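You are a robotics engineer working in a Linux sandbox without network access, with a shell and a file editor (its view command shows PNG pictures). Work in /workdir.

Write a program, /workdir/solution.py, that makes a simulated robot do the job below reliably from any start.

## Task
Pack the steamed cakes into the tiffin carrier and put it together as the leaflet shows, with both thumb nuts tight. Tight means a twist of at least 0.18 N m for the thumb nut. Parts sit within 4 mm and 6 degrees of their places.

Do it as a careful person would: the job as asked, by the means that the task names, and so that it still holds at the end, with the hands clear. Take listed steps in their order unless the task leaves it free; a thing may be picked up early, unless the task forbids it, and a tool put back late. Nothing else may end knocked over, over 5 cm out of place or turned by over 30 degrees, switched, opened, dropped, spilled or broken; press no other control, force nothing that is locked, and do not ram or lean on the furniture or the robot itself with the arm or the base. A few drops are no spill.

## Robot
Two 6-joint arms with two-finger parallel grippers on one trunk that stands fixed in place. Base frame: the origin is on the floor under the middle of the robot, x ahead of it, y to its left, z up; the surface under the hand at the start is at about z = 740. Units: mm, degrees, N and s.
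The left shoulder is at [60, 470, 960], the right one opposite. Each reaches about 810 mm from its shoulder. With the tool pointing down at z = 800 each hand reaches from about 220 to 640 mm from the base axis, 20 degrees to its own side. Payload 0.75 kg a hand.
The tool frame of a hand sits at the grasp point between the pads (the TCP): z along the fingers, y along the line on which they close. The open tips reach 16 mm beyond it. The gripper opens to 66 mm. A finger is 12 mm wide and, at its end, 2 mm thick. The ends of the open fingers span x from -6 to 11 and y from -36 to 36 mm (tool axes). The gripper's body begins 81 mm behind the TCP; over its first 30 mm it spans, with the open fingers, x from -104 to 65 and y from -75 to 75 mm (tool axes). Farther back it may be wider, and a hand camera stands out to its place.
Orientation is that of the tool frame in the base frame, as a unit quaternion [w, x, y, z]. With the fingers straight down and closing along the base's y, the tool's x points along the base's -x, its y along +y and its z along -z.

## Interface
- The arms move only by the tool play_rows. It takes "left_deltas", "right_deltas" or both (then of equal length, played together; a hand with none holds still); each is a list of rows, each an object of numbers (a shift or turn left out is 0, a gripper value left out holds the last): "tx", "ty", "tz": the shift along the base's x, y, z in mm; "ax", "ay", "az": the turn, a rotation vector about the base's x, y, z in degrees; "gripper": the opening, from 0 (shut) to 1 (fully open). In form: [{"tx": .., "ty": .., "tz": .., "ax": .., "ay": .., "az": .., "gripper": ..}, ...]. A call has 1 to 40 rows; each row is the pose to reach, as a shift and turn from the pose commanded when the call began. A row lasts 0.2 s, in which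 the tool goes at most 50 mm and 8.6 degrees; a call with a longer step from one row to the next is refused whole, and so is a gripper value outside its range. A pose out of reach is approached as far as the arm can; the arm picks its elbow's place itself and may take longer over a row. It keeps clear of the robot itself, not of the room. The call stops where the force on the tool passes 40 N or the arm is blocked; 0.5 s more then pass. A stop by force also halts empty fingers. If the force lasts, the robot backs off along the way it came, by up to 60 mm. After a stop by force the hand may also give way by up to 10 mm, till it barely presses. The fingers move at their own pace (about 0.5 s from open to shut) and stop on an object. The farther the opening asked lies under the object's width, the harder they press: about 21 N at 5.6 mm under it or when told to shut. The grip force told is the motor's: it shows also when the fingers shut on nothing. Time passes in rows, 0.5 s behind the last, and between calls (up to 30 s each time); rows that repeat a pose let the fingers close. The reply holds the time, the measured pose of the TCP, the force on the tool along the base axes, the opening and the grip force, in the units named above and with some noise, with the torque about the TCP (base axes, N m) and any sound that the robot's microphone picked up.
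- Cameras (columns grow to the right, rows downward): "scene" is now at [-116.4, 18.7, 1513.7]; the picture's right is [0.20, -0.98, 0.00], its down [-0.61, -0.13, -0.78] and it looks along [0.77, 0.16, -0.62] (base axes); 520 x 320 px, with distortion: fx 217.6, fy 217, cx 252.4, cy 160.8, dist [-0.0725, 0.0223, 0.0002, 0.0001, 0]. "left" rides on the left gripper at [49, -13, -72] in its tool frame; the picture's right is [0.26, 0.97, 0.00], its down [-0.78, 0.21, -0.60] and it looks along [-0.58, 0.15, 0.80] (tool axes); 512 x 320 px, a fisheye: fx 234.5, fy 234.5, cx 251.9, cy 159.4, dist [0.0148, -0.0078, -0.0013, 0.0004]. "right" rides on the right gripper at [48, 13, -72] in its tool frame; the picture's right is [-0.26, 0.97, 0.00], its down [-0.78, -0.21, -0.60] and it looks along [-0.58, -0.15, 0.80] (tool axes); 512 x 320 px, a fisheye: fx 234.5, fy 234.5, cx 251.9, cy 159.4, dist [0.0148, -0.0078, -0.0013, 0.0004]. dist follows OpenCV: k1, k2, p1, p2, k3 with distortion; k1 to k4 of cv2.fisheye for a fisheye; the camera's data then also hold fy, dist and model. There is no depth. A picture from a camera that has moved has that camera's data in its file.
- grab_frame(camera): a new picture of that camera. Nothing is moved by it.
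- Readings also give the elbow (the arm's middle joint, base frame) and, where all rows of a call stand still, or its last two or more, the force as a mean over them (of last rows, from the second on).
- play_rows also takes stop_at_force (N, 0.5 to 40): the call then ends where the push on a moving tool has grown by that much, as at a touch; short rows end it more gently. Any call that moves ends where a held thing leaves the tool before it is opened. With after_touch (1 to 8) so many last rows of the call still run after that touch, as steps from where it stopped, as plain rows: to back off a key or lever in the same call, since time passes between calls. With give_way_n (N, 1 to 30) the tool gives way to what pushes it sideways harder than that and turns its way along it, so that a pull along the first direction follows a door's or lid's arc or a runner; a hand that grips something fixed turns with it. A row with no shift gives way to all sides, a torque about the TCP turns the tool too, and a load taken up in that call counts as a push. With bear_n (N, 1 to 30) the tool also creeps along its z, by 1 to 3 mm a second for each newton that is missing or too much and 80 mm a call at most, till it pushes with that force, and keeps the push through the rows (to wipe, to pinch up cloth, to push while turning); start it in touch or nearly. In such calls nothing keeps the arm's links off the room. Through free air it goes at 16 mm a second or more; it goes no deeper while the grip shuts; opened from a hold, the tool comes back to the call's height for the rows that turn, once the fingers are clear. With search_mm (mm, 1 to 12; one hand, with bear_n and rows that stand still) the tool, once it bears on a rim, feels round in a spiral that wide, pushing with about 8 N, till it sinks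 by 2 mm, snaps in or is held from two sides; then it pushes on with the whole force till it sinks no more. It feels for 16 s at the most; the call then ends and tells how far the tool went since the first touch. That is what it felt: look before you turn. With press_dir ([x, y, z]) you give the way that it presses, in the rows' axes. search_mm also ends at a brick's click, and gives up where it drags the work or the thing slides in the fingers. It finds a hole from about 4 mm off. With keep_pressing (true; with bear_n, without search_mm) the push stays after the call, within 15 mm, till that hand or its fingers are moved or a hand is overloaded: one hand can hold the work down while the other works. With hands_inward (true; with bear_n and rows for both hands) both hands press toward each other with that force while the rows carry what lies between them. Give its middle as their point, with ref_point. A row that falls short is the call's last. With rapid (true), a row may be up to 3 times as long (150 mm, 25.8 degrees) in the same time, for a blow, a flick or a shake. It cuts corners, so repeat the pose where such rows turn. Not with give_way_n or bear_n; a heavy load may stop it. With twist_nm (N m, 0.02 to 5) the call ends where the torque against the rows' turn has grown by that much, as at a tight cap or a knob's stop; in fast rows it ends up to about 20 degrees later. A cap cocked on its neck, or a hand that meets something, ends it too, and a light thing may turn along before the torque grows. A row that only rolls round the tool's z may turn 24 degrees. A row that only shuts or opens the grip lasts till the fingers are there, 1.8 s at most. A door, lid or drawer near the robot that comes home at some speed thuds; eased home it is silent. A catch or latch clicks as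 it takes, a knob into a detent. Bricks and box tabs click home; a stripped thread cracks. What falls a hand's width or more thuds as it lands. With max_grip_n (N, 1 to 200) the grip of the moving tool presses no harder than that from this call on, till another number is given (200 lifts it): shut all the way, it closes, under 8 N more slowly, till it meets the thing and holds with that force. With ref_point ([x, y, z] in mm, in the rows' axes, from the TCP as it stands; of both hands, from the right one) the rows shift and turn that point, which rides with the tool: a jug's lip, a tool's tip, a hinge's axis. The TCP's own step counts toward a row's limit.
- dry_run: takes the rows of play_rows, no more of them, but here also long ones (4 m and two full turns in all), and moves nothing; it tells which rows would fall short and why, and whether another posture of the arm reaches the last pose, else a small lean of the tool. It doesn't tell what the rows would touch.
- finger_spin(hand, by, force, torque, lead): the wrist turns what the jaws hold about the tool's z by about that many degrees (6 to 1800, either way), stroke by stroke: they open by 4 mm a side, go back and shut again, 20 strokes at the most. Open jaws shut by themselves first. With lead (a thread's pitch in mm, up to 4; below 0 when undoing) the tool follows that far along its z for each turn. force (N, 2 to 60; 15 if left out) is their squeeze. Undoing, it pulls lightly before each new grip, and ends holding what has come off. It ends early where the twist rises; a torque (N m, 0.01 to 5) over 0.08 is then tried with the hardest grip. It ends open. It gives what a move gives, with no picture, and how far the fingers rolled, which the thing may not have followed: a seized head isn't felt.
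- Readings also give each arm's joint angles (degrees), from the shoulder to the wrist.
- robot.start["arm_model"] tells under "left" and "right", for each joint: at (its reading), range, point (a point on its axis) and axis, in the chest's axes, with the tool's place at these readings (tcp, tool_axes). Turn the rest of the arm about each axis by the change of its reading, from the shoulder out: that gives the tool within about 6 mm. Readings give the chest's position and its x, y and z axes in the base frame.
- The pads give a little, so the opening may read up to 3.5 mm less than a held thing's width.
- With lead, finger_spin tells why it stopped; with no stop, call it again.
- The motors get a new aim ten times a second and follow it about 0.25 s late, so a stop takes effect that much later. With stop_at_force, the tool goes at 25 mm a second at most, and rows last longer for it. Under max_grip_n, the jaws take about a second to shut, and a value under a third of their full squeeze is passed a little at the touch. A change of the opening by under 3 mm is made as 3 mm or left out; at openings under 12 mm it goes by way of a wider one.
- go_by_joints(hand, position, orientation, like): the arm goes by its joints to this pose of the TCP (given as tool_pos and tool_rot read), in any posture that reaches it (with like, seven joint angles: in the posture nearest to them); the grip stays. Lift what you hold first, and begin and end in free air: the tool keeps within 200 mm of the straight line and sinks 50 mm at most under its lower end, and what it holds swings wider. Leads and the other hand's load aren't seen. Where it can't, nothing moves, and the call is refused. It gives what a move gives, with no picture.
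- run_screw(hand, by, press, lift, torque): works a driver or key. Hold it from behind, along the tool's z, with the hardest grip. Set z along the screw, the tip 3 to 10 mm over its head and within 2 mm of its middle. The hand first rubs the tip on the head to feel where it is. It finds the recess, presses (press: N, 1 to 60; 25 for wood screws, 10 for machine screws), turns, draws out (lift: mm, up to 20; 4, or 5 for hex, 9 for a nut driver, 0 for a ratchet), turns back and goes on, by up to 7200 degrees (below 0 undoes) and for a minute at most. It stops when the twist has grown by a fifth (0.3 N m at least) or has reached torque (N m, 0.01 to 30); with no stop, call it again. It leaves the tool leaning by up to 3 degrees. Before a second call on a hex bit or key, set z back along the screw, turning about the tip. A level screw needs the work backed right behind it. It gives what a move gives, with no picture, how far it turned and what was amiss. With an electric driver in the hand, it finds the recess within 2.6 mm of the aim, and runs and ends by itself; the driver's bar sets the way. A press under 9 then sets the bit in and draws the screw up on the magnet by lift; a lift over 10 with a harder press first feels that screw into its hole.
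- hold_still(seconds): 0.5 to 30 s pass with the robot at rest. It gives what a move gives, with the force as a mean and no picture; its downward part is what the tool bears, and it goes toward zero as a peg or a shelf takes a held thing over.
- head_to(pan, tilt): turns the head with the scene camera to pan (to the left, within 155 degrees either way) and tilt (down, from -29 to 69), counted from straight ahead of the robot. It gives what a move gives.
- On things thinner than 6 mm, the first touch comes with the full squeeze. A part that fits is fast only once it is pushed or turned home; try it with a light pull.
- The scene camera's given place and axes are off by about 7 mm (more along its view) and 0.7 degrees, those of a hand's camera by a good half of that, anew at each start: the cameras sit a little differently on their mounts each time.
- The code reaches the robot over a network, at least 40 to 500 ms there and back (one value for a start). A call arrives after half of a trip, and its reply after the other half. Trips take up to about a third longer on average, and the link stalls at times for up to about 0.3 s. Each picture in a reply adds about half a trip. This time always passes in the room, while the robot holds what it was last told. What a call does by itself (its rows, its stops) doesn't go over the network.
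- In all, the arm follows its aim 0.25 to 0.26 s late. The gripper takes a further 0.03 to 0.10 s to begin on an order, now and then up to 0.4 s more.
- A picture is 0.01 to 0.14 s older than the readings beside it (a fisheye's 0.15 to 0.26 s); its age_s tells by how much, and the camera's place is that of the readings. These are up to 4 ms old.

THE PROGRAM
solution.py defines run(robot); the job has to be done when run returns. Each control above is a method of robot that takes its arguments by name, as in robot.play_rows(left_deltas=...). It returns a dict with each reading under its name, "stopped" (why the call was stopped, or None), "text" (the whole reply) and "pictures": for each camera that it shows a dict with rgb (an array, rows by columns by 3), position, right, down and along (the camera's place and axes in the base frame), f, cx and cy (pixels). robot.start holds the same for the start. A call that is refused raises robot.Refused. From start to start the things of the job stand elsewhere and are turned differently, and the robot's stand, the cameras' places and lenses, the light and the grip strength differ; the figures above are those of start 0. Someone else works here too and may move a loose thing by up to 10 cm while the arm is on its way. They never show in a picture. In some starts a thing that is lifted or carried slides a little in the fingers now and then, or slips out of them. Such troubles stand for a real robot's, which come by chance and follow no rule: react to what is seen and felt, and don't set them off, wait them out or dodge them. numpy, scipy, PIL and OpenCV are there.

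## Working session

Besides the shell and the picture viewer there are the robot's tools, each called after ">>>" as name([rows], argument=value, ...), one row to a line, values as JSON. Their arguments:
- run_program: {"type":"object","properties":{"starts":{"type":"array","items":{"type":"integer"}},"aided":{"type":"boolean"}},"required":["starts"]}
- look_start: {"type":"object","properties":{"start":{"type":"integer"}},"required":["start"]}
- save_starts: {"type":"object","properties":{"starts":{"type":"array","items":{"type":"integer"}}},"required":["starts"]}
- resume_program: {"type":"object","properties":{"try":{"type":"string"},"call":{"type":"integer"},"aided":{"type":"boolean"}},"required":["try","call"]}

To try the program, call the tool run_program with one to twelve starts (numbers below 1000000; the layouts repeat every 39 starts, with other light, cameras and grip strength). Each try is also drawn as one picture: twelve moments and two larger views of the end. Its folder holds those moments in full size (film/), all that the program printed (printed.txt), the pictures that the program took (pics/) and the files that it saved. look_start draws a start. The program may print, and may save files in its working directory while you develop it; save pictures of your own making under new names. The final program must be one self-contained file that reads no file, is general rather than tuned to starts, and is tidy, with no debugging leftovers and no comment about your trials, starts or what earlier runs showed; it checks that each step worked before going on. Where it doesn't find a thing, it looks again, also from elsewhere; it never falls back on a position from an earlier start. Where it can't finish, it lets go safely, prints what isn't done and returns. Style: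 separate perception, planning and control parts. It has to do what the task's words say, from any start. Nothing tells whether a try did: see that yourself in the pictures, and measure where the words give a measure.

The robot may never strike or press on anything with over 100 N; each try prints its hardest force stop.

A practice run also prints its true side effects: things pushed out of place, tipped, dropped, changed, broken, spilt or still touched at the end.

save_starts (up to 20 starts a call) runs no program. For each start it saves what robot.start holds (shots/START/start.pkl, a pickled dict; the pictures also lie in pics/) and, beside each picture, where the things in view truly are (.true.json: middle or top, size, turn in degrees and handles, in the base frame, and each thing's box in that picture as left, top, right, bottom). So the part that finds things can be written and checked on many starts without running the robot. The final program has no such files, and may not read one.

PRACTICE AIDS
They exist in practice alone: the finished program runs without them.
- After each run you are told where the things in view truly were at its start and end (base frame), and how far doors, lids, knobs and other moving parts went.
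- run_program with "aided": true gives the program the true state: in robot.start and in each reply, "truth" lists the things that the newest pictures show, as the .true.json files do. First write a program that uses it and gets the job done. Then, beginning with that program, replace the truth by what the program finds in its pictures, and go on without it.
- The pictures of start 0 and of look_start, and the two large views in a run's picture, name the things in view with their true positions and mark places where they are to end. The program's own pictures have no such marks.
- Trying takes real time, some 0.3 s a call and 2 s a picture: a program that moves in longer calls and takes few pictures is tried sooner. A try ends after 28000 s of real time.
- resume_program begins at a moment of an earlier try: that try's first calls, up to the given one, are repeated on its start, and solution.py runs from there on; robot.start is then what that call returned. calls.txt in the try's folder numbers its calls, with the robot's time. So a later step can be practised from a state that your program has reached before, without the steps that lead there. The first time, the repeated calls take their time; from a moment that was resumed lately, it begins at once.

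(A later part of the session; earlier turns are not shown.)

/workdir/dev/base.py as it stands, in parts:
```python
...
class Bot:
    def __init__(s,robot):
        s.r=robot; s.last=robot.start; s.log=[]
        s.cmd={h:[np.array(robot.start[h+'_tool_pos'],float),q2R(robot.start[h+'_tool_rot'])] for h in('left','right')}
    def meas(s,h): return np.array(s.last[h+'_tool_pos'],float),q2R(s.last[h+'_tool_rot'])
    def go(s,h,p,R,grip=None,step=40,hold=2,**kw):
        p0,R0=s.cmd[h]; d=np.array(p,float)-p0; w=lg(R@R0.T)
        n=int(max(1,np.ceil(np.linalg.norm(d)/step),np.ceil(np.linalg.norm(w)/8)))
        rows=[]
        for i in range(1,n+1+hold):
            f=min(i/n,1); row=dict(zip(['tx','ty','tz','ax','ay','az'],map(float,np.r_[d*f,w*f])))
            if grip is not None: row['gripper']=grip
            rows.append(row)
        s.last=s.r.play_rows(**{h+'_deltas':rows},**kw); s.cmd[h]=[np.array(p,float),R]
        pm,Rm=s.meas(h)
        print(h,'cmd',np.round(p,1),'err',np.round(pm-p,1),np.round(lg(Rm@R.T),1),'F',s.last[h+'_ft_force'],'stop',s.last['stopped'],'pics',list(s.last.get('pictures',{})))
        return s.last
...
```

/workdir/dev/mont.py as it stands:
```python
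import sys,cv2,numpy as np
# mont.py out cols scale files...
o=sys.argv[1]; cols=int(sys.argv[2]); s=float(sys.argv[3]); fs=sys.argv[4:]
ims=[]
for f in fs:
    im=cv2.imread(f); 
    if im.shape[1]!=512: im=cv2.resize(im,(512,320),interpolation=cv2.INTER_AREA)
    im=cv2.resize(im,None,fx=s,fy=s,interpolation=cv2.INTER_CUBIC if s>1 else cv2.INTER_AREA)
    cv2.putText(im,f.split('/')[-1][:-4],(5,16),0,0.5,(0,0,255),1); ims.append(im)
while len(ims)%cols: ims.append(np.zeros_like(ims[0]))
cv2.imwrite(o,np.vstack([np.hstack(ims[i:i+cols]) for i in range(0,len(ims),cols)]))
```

View /workdir/v/a.png

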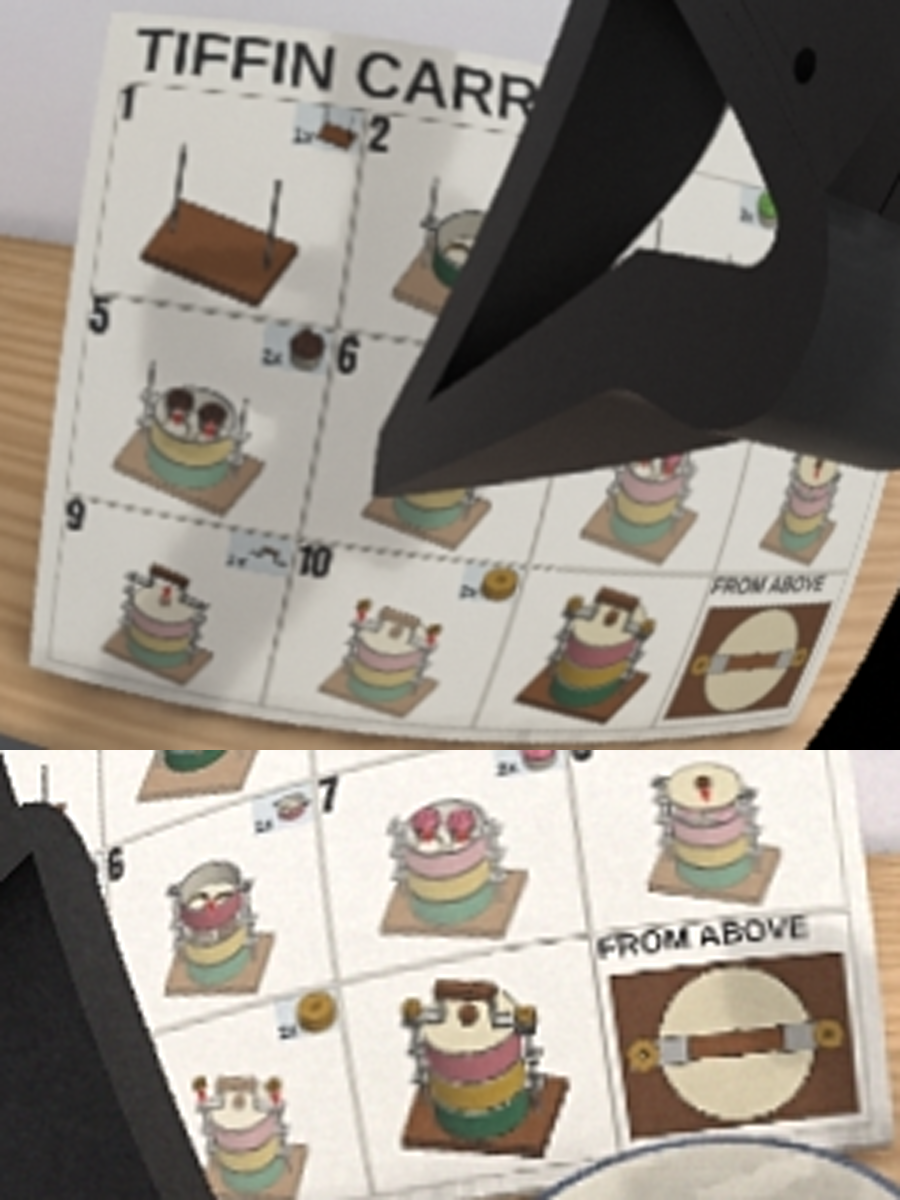

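View /workdir/v/b.png

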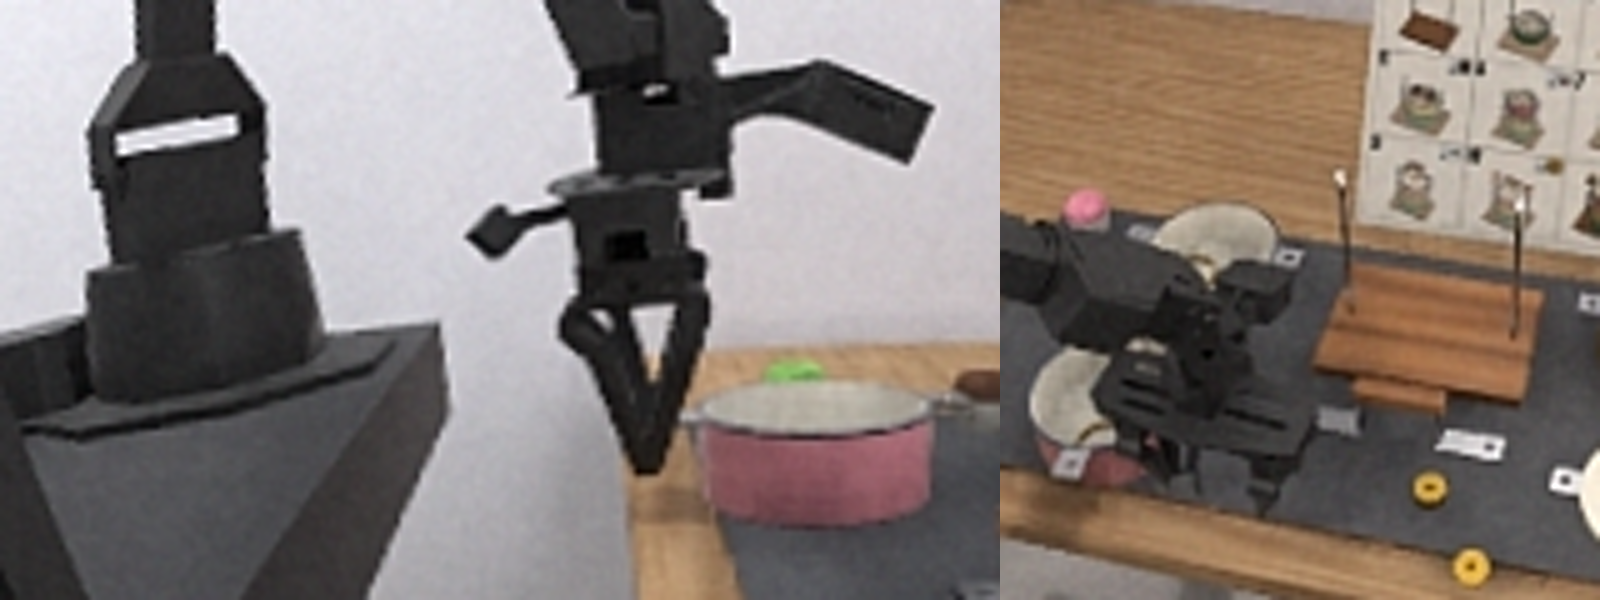

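```bash
cd /workdir; cat > dev/kin.py <<'E'
import numpy as np
from scipy.spatial.transform import Rotation as Rot
def q2R(q): return Rot.from_quat([q[1],q[2],q[3],q[0]]).as_matrix()
def R2q(R):
    q=Rot.from_matrix(R).as_quat(); return [float(q[3]),float(q[0]),float(q[1]),float(q[2])]
def rv(v): return Rot.from_rotvec(np.radians(v)).as_matrix()
def lg(R): return np.degrees(Rot.from_matrix(R).as_rotvec())
def Rz(a):
    c,s=np.cos(np.radians(a)),np.sin(np.radians(a)); return np.array([[c,-s,0],[s,c,0],[0,0,1]])
def Ry(a):
    c,s=np.cos(np.radians(a)),np.sin(np.radians(a)); return np.array([[c,0,s],[0,1,0],[-s,0,c]])
def Rx(a):
    c,s=np.cos(np.radians(a)),np.sin(np.radians(a)); return np.array([[1,0,0],[0,c,-s],[0,s,c]])
SG={'left':-1,'right':1}
def fk(h,q):
    s=SG[h]; R=Rz(s*q[0])@Ry(q[1]); p=np.array([60,-470*s,960.])+R@[59.55,0,300]
    R=R@Ry(q[2]); p=p+R@[0,0,300]
    R=R@Rz(s*q[3])@Ry(q[4])@Rz(s*q[5])
    return p+R@[0,0,199.8],R
def ik(h,p,R):
    s=SG[h]; w=np.array(p)-R[:,2]*199.8-[60,-470*s,960.]
    az=np.degrees(np.arctan2(w[1],w[0])); r=np.hypot(w[0],w[1]); d=np.hypot(r,w[2]); L1=np.hypot(59.55,300); off=np.degrees(np.arctan2(59.55,300))
    c=(d*d-L1*L1-300*300)/(2*L1*300)
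    if abs(c)>1: return None
    e=np.arccos(c); a=np.arctan2(r,w[2])-np.arctan2(300*np.sin(e),L1+300*np.cos(e))
    q2=np.degrees(a)-off; q3=np.degrees(e)+off
    M=(Rz(az)@Ry(q2+q3)).T@R
    q5=np.degrees(np.arccos(np.clip(M[2,2],-1,1))); q4=np.degrees(np.arctan2(M[1,2],M[0,2])); q6=np.degrees(np.arctan2(M[2,1],-M[2,0]))
    return np.array([s*az,q2,q3,s*q4,q5,s*q6])
def q6(r,h): q=r[h+'_joint angles']; return np.array(q[:2]+q[3:],float)
E
python3 - <<'E'
import sys; sys.path.insert(0,'dev')
from kin import *
import pickle,cv2
ims=[]
for s in range(39):
    d=pickle.load(open(f'shots/{s}/start.pkl','rb'))
    out=[]
    for h in('left','right'):
        a=d['arm_model'][h]; q=np.array(a['at'][:2]+a['at'][3:]); p,R=fk(h,q)
        g=cv2.cvtColor(d['pictures'][h]['rgb'],cv2.COLOR_RGB2GRAY).astype(float)
        pc=d['pictures'][h]; Rm=q2R(d[h+'_tool_rot'])
        out.append(f"{np.round(p-a['tcp']-[0,0,960],1)} {np.round(lg(R@np.array(a['tool_axes'])),1)} sharp {np.percentile(abs(cv2.Laplacian(g,6)),99):.0f} f{pc['f']} {pc['cx']} {pc['cy']} {np.round(Rm.T@(pc['position']-d[h+'_tool_pos']),1)}")
    if s<16: print(s,*out)
    im=d['pictures']['left']['rgb'][150:320,90:330,::-1][::-1,::-1].copy(); cv2.putText(im,str(s),(3,15),0,.5,(0,0,255),1); ims.append(im)
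ims.append(ims[0]*0);ims+= [ims[0]*0]*2
cv2.imwrite('v/a.png',np.vstack([np.hstack(ims[i:i+7]) for i in range(0,42,7)]))
E
```

```text
0 [-0.1 -0.  -0.1] [ 0.   0.1 -0. ] sharp 75 f234.5 251.9 159.4 [ 48.4 -13.3 -71.6] [-0.1 -0.  -0. ] [0. 0. 0.] sharp 159 f234.5 251.9 159.4 [ 48.   12.4 -73. ]
1 [-0.1 -0.  -0.1] [-0.   0.1 -0. ] sharp 99 f234.5 251.9 159.4 [ 47.8 -12.9 -72.4] [-0.  0. -0.] [0. 0. 0.] sharp 139 f234.5 251.9 159.4 [ 47.9  12.7 -72.6]
2 [-0.  -0.  -0.1] [ 0.   0.1 -0. ] sharp 154 f234.5 251.9 159.4 [ 48.7 -12.9 -72. ] [-0.1 -0.1 -0. ] [-0.  0.  0.] sharp 53 f234.5 251.9 159.4 [ 49.   12.6 -72.9]
3 [-0.1 -0.  -0. ] [-0.  0. -0.] sharp 137 f234.5 251.9 159.4 [ 48.4 -12.5 -72.2] [-0.1 -0.  -0.1] [0.  0.1 0. ] sharp 45 f234.5 251.9 159.4 [ 48.5  12.9 -72.7]
4 [-0.1 -0.  -0. ] [-0.   0.1 -0. ] sharp 115 f234.5 251.9 159.4 [ 48.6 -12.5 -72.2] [-0.  0. -0.] [0. 0. 0.] sharp 40 f234.5 251.9 159.4 [ 49.   12.7 -73.5]
5 [-0.1 -0.  -0.1] [-0.  0. -0.] sharp 58 f234.5 251.9 159.4 [ 48.5 -12.6 -72.3] [-0.1 -0.  -0.1] [0. 0. 0.] sharp 46 f234.5 251.9 159.4 [ 48.8  12.9 -72.8]
6 [-0.1 -0.1 -0. ] [-0.   0.  -0.1] sharp 131 f234.5 251.9 159.4 [ 48.7 -13.4 -72.2] [-0.   0.  -0.1] [-0.  0.  0.] sharp 73 f234.5 251.9 159.4 [ 48.3  12.1 -73.1]
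7 [-0.1 -0.  -0. ] [-0.  0. -0.] sharp 119 f234.5 251.9 159.4 [ 48.  -12.8 -72.2] [-0.1  0.  -0.1] [-0.  0.  0.] sharp 41 f234.5 251.9 159.4 [ 47.8  13.1 -73. ]
8 [-0.1  0.   0. ] [ 0.  0. -0.] sharp 98 f234.5 251.9 159.4 [ 48.4 -12.4 -72.5] [-0.   0.  -0.1] [0. 0. 0.] sharp 118 f234.5 251.9 159.4 [ 48.6  13.3 -73.1]
9 [-0.1 -0.1 -0.1] [ 0.  0. -0.] sharp 100 f234.5 251.9 159.4 [ 48.6 -12.3 -72.4] [-0. -0. -0.] [-0.  0.  0.] sharp 117 f234.5 251.9 159.4 [ 48.7  13.3 -73.2]
10 [-0.  -0.  -0.1] [-0.  0. -0.] sharp 155 f234.5 251.9 159.4 [ 48.1 -13.4 -72.2] [-0.1 -0.  -0. ] [-0.   0.   0.1] sharp 55 f234.5 251.9 159.4 [ 47.7  12.2 -73.3]
11 [-0.1  0.  -0.1] [ 0.  0. -0.] sharp 81 f234.5 251.9 159.4 [ 48.3 -12.4 -72.2] [-0.1 -0.  -0.1] [-0.  0.  0.] sharp 33 f234.5 251.9 159.4 [ 48.2  13.2 -73. ]
12 [-0.1  0.  -0.1] [ 0.  0. -0.] sharp 42 f234.5 251.9 159.4 [ 48.  -12.9 -71.9] [-0.1 -0.  -0. ] [0. 0. 0.] sharp 36 f234.5 251.9 159.4 [ 47.7  12.9 -73.2]
13 [-0.  -0.1 -0.1] [ 0.   0.1 -0. ] sharp 85 f234.5 251.9 159.4 [ 47.8 -12.3 -72.2] [-0.1  0.  -0.1] [-0.  0.  0.] sharp 56 f234.5 251.9 159.4 [ 48.2  13.  -73.1]
14 [-0.1  0.1  0. ] [-0.  0. -0.] sharp 50 f234.5 251.9 159.4 [ 47.8 -12.6 -72.3] [-0.  -0.  -0.1] [0. 0. 0.] sharp 78 f234.5 251.9 159.4 [ 47.8  13.  -72.9]
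15 [-0.1 -0.  -0.1] [-0.  0. -0.] sharp 131 f234.5 251.9 159.4 [ 47.9 -12.9 -72. ] [-0.1  0.1 -0. ] [0. 0. 0.] sharp 91 f234.5 251.9 159.4 [ 47.8  13.  -73. ]
```

View /workdir/v/a.png

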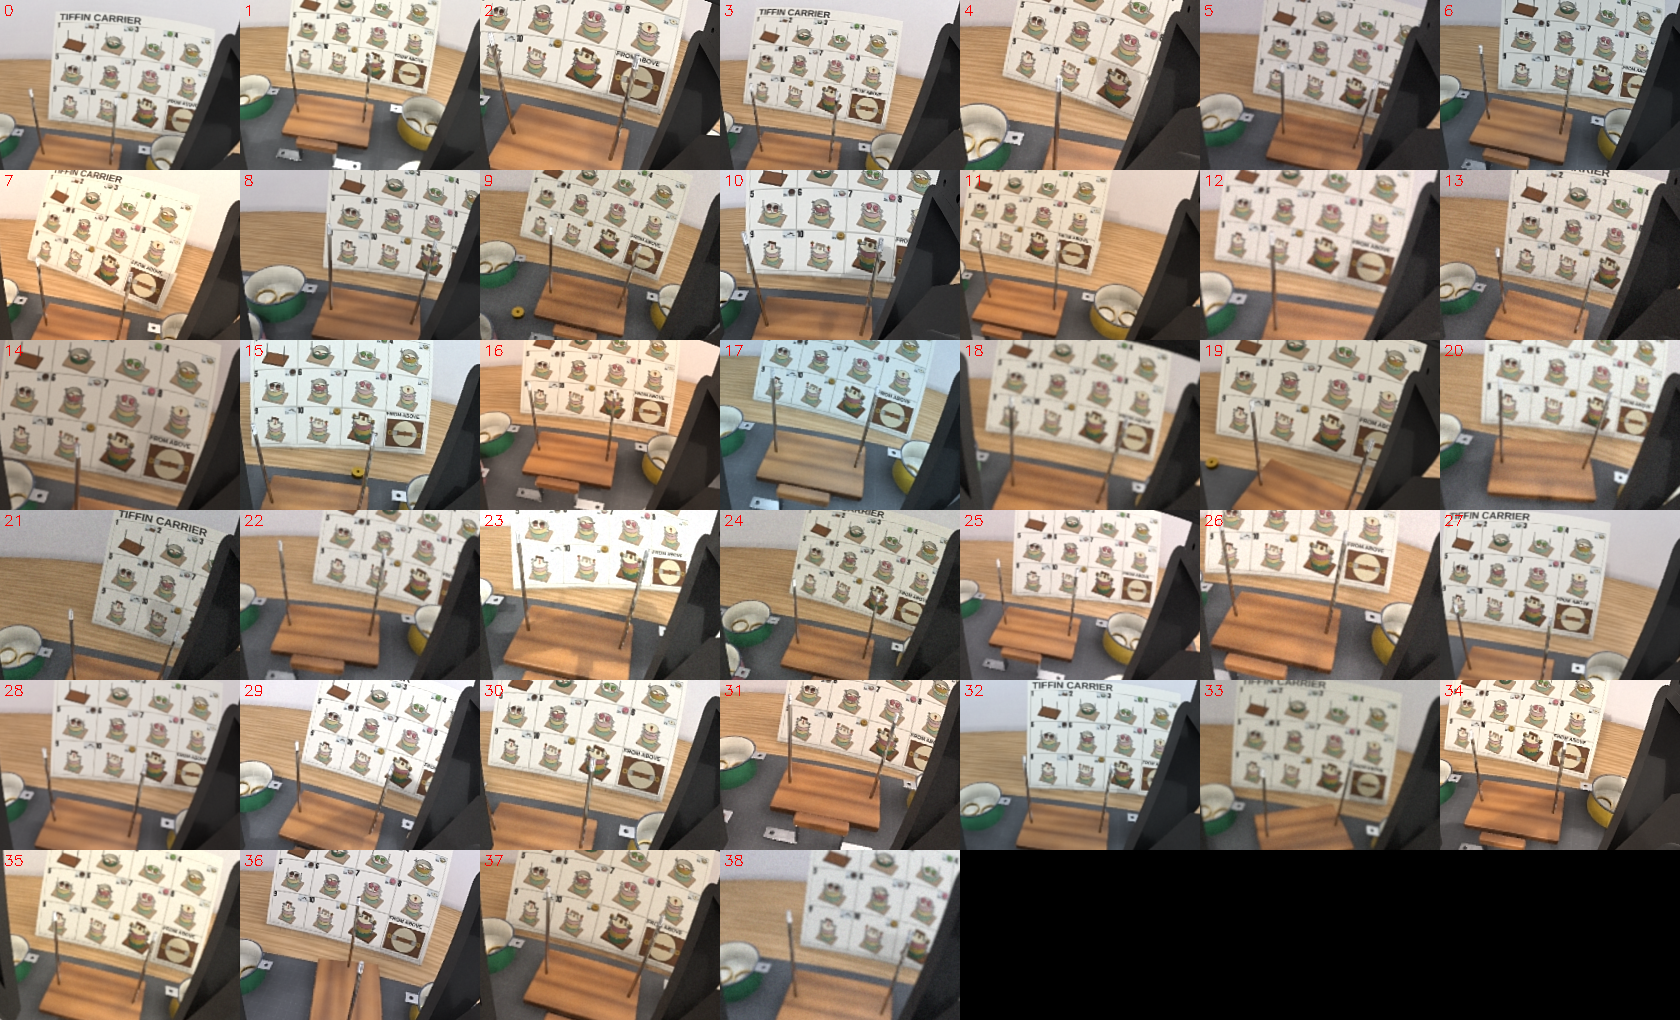

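```bash
cd /workdir; cat dev/kin.py > dev/base.py; cat >> dev/base.py <<'E'
import cv2, pickle, time
DOWN=np.diag([-1.,1,-1])
def tool(yaw=0,pitch=0,roll=0):
    return rv([0,0,yaw])@rv([0,-pitch,0])@rv([roll,0,0])@DOWN
class Bot:
    def __init__(s,robot):
        s.r=robot; s.last=robot.start; s.log=[]; s.moves=[]; s.truth0=robot.start.get('truth')
        s.cmd={h:[np.array(robot.start[h+'_tool_pos'],float),q2R(robot.start[h+'_tool_rot'])] for h in('left','right')}
    def meas(s,h): return np.array(s.last[h+'_tool_pos'],float),q2R(s.last[h+'_tool_rot'])
    def go(s,h,p,R,grip=None,step=40,hold=2,quiet=False,**kw):
        p=np.array(p,float); q=ik(h,p,R)
        if q is None or q[2]<20 or q[1]>69 or q[4]>124 or abs(q[5])>174:
            print('SKIP',h,p,None if q is None else np.round(q)); return None
        p0,R0=s.cmd[h]; d=np.array(p,float)-p0; w=lg(R@R0.T)
        n=int(max(1,np.ceil(np.linalg.norm(d)/step),np.ceil(np.linalg.norm(w)/8)))
        rows=[]
        for i in range(1,n+1+hold):
            f=min(i/n,1); row=dict(zip(['tx','ty','tz','ax','ay','az'],map(float,np.r_[d*f,w*f])))
            if grip is not None: row['gripper']=grip
            rows.append(row)
        s.last=s.r.play_rows(**{h+'_deltas':rows},**kw); s.cmd[h]=[np.array(p,float),R]
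        pm,Rm=s.meas(h)
        s.moves.append((h,q,q6(s.last,h),p,R,pm,Rm,s.last[h+'_ft_force'],s.last[h+'_torque']))
        if not quiet: print(h,np.round(p),'q',np.round(q),'e',np.round(pm-p,1),'dq',np.round(q6(s.last,h)-q,1),s.last['stopped'] or '', 'gap',s.last[h+'_finger_gap'])
        return s.last
    def snap(s,cam,name=''):
        r=s.r.grab_frame(camera=cam); s.log.append(dict(name=name,cam=cam,pic=r['pictures'][cam],truth=r.get('truth'),last={k:v for k,v in s.last.items() if k not in('pictures','truth')},cmd={h:list(v) for h,v in s.cmd.items()})); return r
    def view(s,h,p,R,name='',**kw):
        if s.go(h,p,R,**kw) is not None: s.snap(h,name)
    def save(s): pickle.dump(dict(log=s.log,moves=s.moves,truth=s.truth0),open('log.pkl','wb'))
E
cat dev/base.py > solution.py; cat >> solution.py <<'E'
def run(robot):
    b=Bot(robot); L='left'; Rr='right'
    b.view(L,[330,400,1000],tool(0,-20))
    b.view(L,[346,402,900],tool(0,-30),'pink top')
    b.view(L,[346,402,830],tool(0,-30),'pink top')
    b.view(L,[320,402,825],tool(20,0),'pink')
    b.view(L,[346,402,830],tool(-70,0),'pink')
    b.view(L,[415,427,830],tool(-70,-10),'pink lug')
    b.go(L,[470,426,850],tool(0,0))
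    b.view(L,[470,426,800],tool(0,15),'green side')
    b.view(L,[545,426,830],tool(0,0),'green')
    b.view(L,[545,500,825],tool(0,0),'green lug')
    b.view(L,[530,592,820],tool(0,0),'brown cake')
    b.view(L,[490,560,800],tool(30,25),'brown cake')
    b.go(L,[400,560,850],tool(0,0))
    b.view(L,[318,621,810],tool(0,-10),'tilt cake')
    b.go(L,[400,400,980],tool(0,0))
    b.view(L,[500,260,965],tool(0,0),'rod')
    b.view(L,[470,260,950],tool(0,40),'rod')
    b.view(L,[440,185,970],tool(0,0),'rods')
    b.view(L,[480,185,1020],tool(0,-10),'rods')
    b.go(L,[330,185,1000],tool(0,0))
    b.view(L,[330,185,900],tool(0,-10),'handle')
    b.view(L,[340,185,830],tool(0,0),'handle')
    b.view(L,[325,147,785],tool(0,0),'nut')
    b.view(L,[325,220,790],tool(0,25),'handle')
    b.go(L,[330,260,850],tool(0,0))
    b.view(L,[387,290,830],tool(-90,0),'handle end')
    b.go(L,[330,260,900],tool(0,0))
    b.go(L,[300,100,950],tool(0,0))
    b.view(Rr,[323,-115,950],tool(0,-10),'cover')
    b.go(L,[300,200,1000],tool(0,0))
    b.view(Rr,[323,-15,840],tool(0,-10),'cover')
    b.view(Rr,[323,-90,800],tool(60,10),'cover')
    b.go(Rr,[323,-90,900],tool(60,10))
    b.go(Rr,[280,-70,990],tool(90,54))
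    for y in (0,45,90,135,180):
        b.go(L,[280,110,950],tool(-y,0)); b.snap(Rr,'gripper')
    b.go(L,[280,110,950],tool(-90,0),grip=0,hold=4); b.snap(Rr,'gripper'); b.snap(L,'closed')
    b.save()
E
```

```text
(no output)
```

>>> run_program(starts=[15], aided=true)

```text
start 15: the program ran to its end; ended at 88 s after 71 calls; force stops 0; side effects: none; picture: runs/005_start15/film.png
truly, at the start (base frame, mm): tiffin frame middle [500.0, 185.0, 842.0], turned -90.0 degrees; green tiffin pan middle [555.0, 426.0, 774.0], turned 84.0 degrees; green steamed cake middle [318.0, 621.0, 764.0], turned 63.0 degrees; green steamed cake middle [458.0, -233.0, 768.0], turned -115.0 degrees; yellow tiffin pan middle [525.0, -33.0, 774.0], turned -90.0 degrees; brown steamed cake middle [543.0, 592.0, 768.0], turned 78.0 degrees; brown steamed cake middle [441.0, -157.0, 768.0], turned -168.0 degrees; pink tiffin pan middle [346.0, 402.0, 774.0], turned -160.0 degrees; pink steamed cake middle [478.0, 624.0, 763.0], turned -81.0 degrees; pink steamed cake middle [300.0, -166.0, 768.0], turned 113.0 degrees; tiffin cover middle [323.0, -15.0, 760.0], turned 86.0 degrees; carrying handle middle [387.0, 185.0, 778.0], turned -90.0 degrees; thumb nut middle [603.0, 113.0, 756.0], turned -159.0 degrees; thumb nut middle [330.0, 147.0, 756.0], turned -90.0 degrees; black work board middle [445.0, 185.0, 744.0], turned -90.0 degrees; prayer mat middle [470.0, -395.0, 742.0], its own corners [[292.0, -277.0, 741.0], [292.0, -516.0, 741.0], [649.0, -519.0, 741.0], [649.0, -271.0, 741.0]], 100% lying open
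truly, at the end (base frame, mm): tiffin frame middle [500.0, 185.0, 842.0], turned -90.0 degrees; green tiffin pan middle [565.0, 424.0, 774.0], turned 82.0 degrees; green steamed cake middle [318.0, 621.0, 764.0], turned 63.0 degrees; green steamed cake middle [458.0, -233.0, 768.0], turned -115.0 degrees; yellow tiffin pan middle [525.0, -33.0, 774.0], turned -90.0 degrees; brown steamed cake middle [543.0, 592.0, 768.0], turned 77.0 degrees; brown steamed cake middle [441.0, -157.0, 768.0], turned -169.0 degrees; pink tiffin pan middle [346.0, 402.0, 774.0], turned -160.0 degrees; pink steamed cake middle [478.0, 624.0, 763.0], turned -81.0 degrees; pink steamed cake middle [300.0, -166.0, 768.0], turned 113.0 degrees; tiffin cover middle [323.0, -15.0, 760.0], turned 86.0 degrees; carrying handle middle [387.0, 185.0, 778.0], turned -90.0 degrees; thumb nut middle [603.0, 113.0, 756.0], turned -159.0 degrees; thumb nut middle [330.0, 147.0, 756.0], turned -90.0 degrees; black work board middle [445.0, 185.0, 744.0], turned -90.0 degrees
]  gap 66.0
left [ 330.  185. 1000.] q [47.  7. 92. -0. 80. 47.] e [ 2.5 -0.7 -3.1] dq [-0.2  0.9 -0.4  0.2  0.1 -0.2]  gap 66.0
left [330. 185. 900.] q [43. 18. 98.  7. 72. 40.] e [-1.5 -1.4  3.3] dq [ 0.4 -0.8  0.4 -0.1 -0.4  0.4]  gap 66.0
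left [340. 185. 830.] q [ 46.  21. 107.  -0.  51.  46.] e [ 0.4 -0.7  4.5] dq [-0.2 -0.8  0.2  0.6 -0.2 -0.5]  gap 66.0
left [325. 147. 785.] q [ 51.  30. 104.  -0.  47.  51.] e [-4.7  4.4  2.9] dq [ 0.1 -1.2  1.8  0.2 -0.5 -0. ]  gap 66.0
left [325. 220. 790.] q [ 54.  18. 130. -52.  26. 101.] e [-1.1  2.1 -0.1] dq [-0.1 -0.2  0.5 -0.7 -0.1  0.6]  gap 66.0
left [330. 260. 850.] q [ 38.  11. 120.  -0.  50.  38.] e [-7.4  1.8 -2.3] dq [ 0.4 -0.2  1.   0.4  0.1  0.1]  gap 66.0
left [387. 290. 830.] q [ 29.  18. 114.  -0.  49. -61.] e [-5.9  0.4  2.2] dq [-0.3 -0.2 -0.2  1.6  2.2 -1.2]  gap 66.0
left [330. 260. 900.] q [ 38.   5. 116.  -0.  59.  38.] e [-0.2  1.6 -1.1] dq [-0.4 -0.   0.3  0.4 -0.1 -0.8]  gap 66.0
left [300. 100. 950.] q [57. 18. 86. -0. 75. 57.] e [0.  5.5 1.3] dq [-0.3 -0.9  1.2 -0.1 -0.3 -0.6]  gap 66.0
right [ 323. -115.  950.] q [50. 23. 80.  8. 84. 49.] e [-0.9 -0.2  6. ] dq [ 0.2 -0.9  0.2 -0.2 -0.1 -0. ]  gap 66.0
left [ 300.  200. 1000.] q [ 48.   1. 100.  -0.  79.  48.] e [-1.3 -1.  -0.7] dq [ 0.3 -0.   0.2 -0.1 -0.1  0.2]  gap 66.0
right [323. -15. 840.] q [57. 46. 61.  9. 78. 55.] e [-2.  -5.8 -0.1] dq [-0.1 -1.1  2.2 -0.  -0.7 -0.2]  gap 66.0
right [323. -90. 800.] q [ 55.  30. 101.   1.  40.  -6.] e [-4.3 -5.1 -6. ] dq [-0.3  0.3  0.8  1.6  0.3 -1.6]  gap 66.0
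right [323. -90. 900.] q [55. 19. 96.  1. 55. -6.] e [ -5.9  -5.7 -11.4] dq [-0.3  0.8  1.   1.4  0.4 -1.8]  gap 66.0
right [280. -70. 990.] q [ 47.   1. 119.  69.  36. -93.] e [-1.8  0.8 -2.7] dq [-0.3  0.9 -0.7 -1.   1.9  1. ]  gap 66.0
left [280. 110. 950.] q [59. 15. 92. -0. 74. 59.] e [-1.4  4.7  1. ] dq [-0.1 -0.9  1.  -0.1 -0.1 -0.4]  gap 66.0
left [280. 110. 950.] q [59. 15. 92. -0. 74. 14.] e [-3.4  2.   0.4] dq [-0.1 -0.6  0.8  0.8 -0.1 -0.4]  gap 66.0
left [280. 110. 950.] q [ 59.  15.  92.  -0.  74. -31.] e [-3.2  1.2  0.3] dq [-0.3  0.2 -0.3  1.1  1.3 -0.4]  gap 66.0
left [280. 110. 950.] q [ 59.  15.  92.  -0.  74. -76.] e [-3.6  1.8  0.5] dq [-0.3  0.6 -1.   1.1  2.4 -0.2]  gap 66.0
left [280. 110. 950.] q [  59.   15.   92.   -0.   74. -121.] e [0.2 2.9 0.8] dq [-0.3  1.1 -1.8  0.1  3.2  0.5]  gap 66.0
left [280. 110. 950.] q [ 59.  15.  92.  -0.  74. -31.] e [-1.5 -1.3 -2.6] dq [-0.4  1.1 -1.1  1.4  1.5 -1.6]  gap 0.0
```

```bash
cd /workdir; F=$(ls runs/005_start15/pics/*.png | grep -v 000_); python3 dev/mont.py v/a.png 3 1.2 $(echo "$F" | head -12); python3 dev/mont.py v/b.png 3 1.2 $(echo "$F" | tail -n +13 | head -12);  python3 dev/mont.py v/c.png 3 1.2 $(echo "$F" | tail -n +25)
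```

```text
(no output)
```

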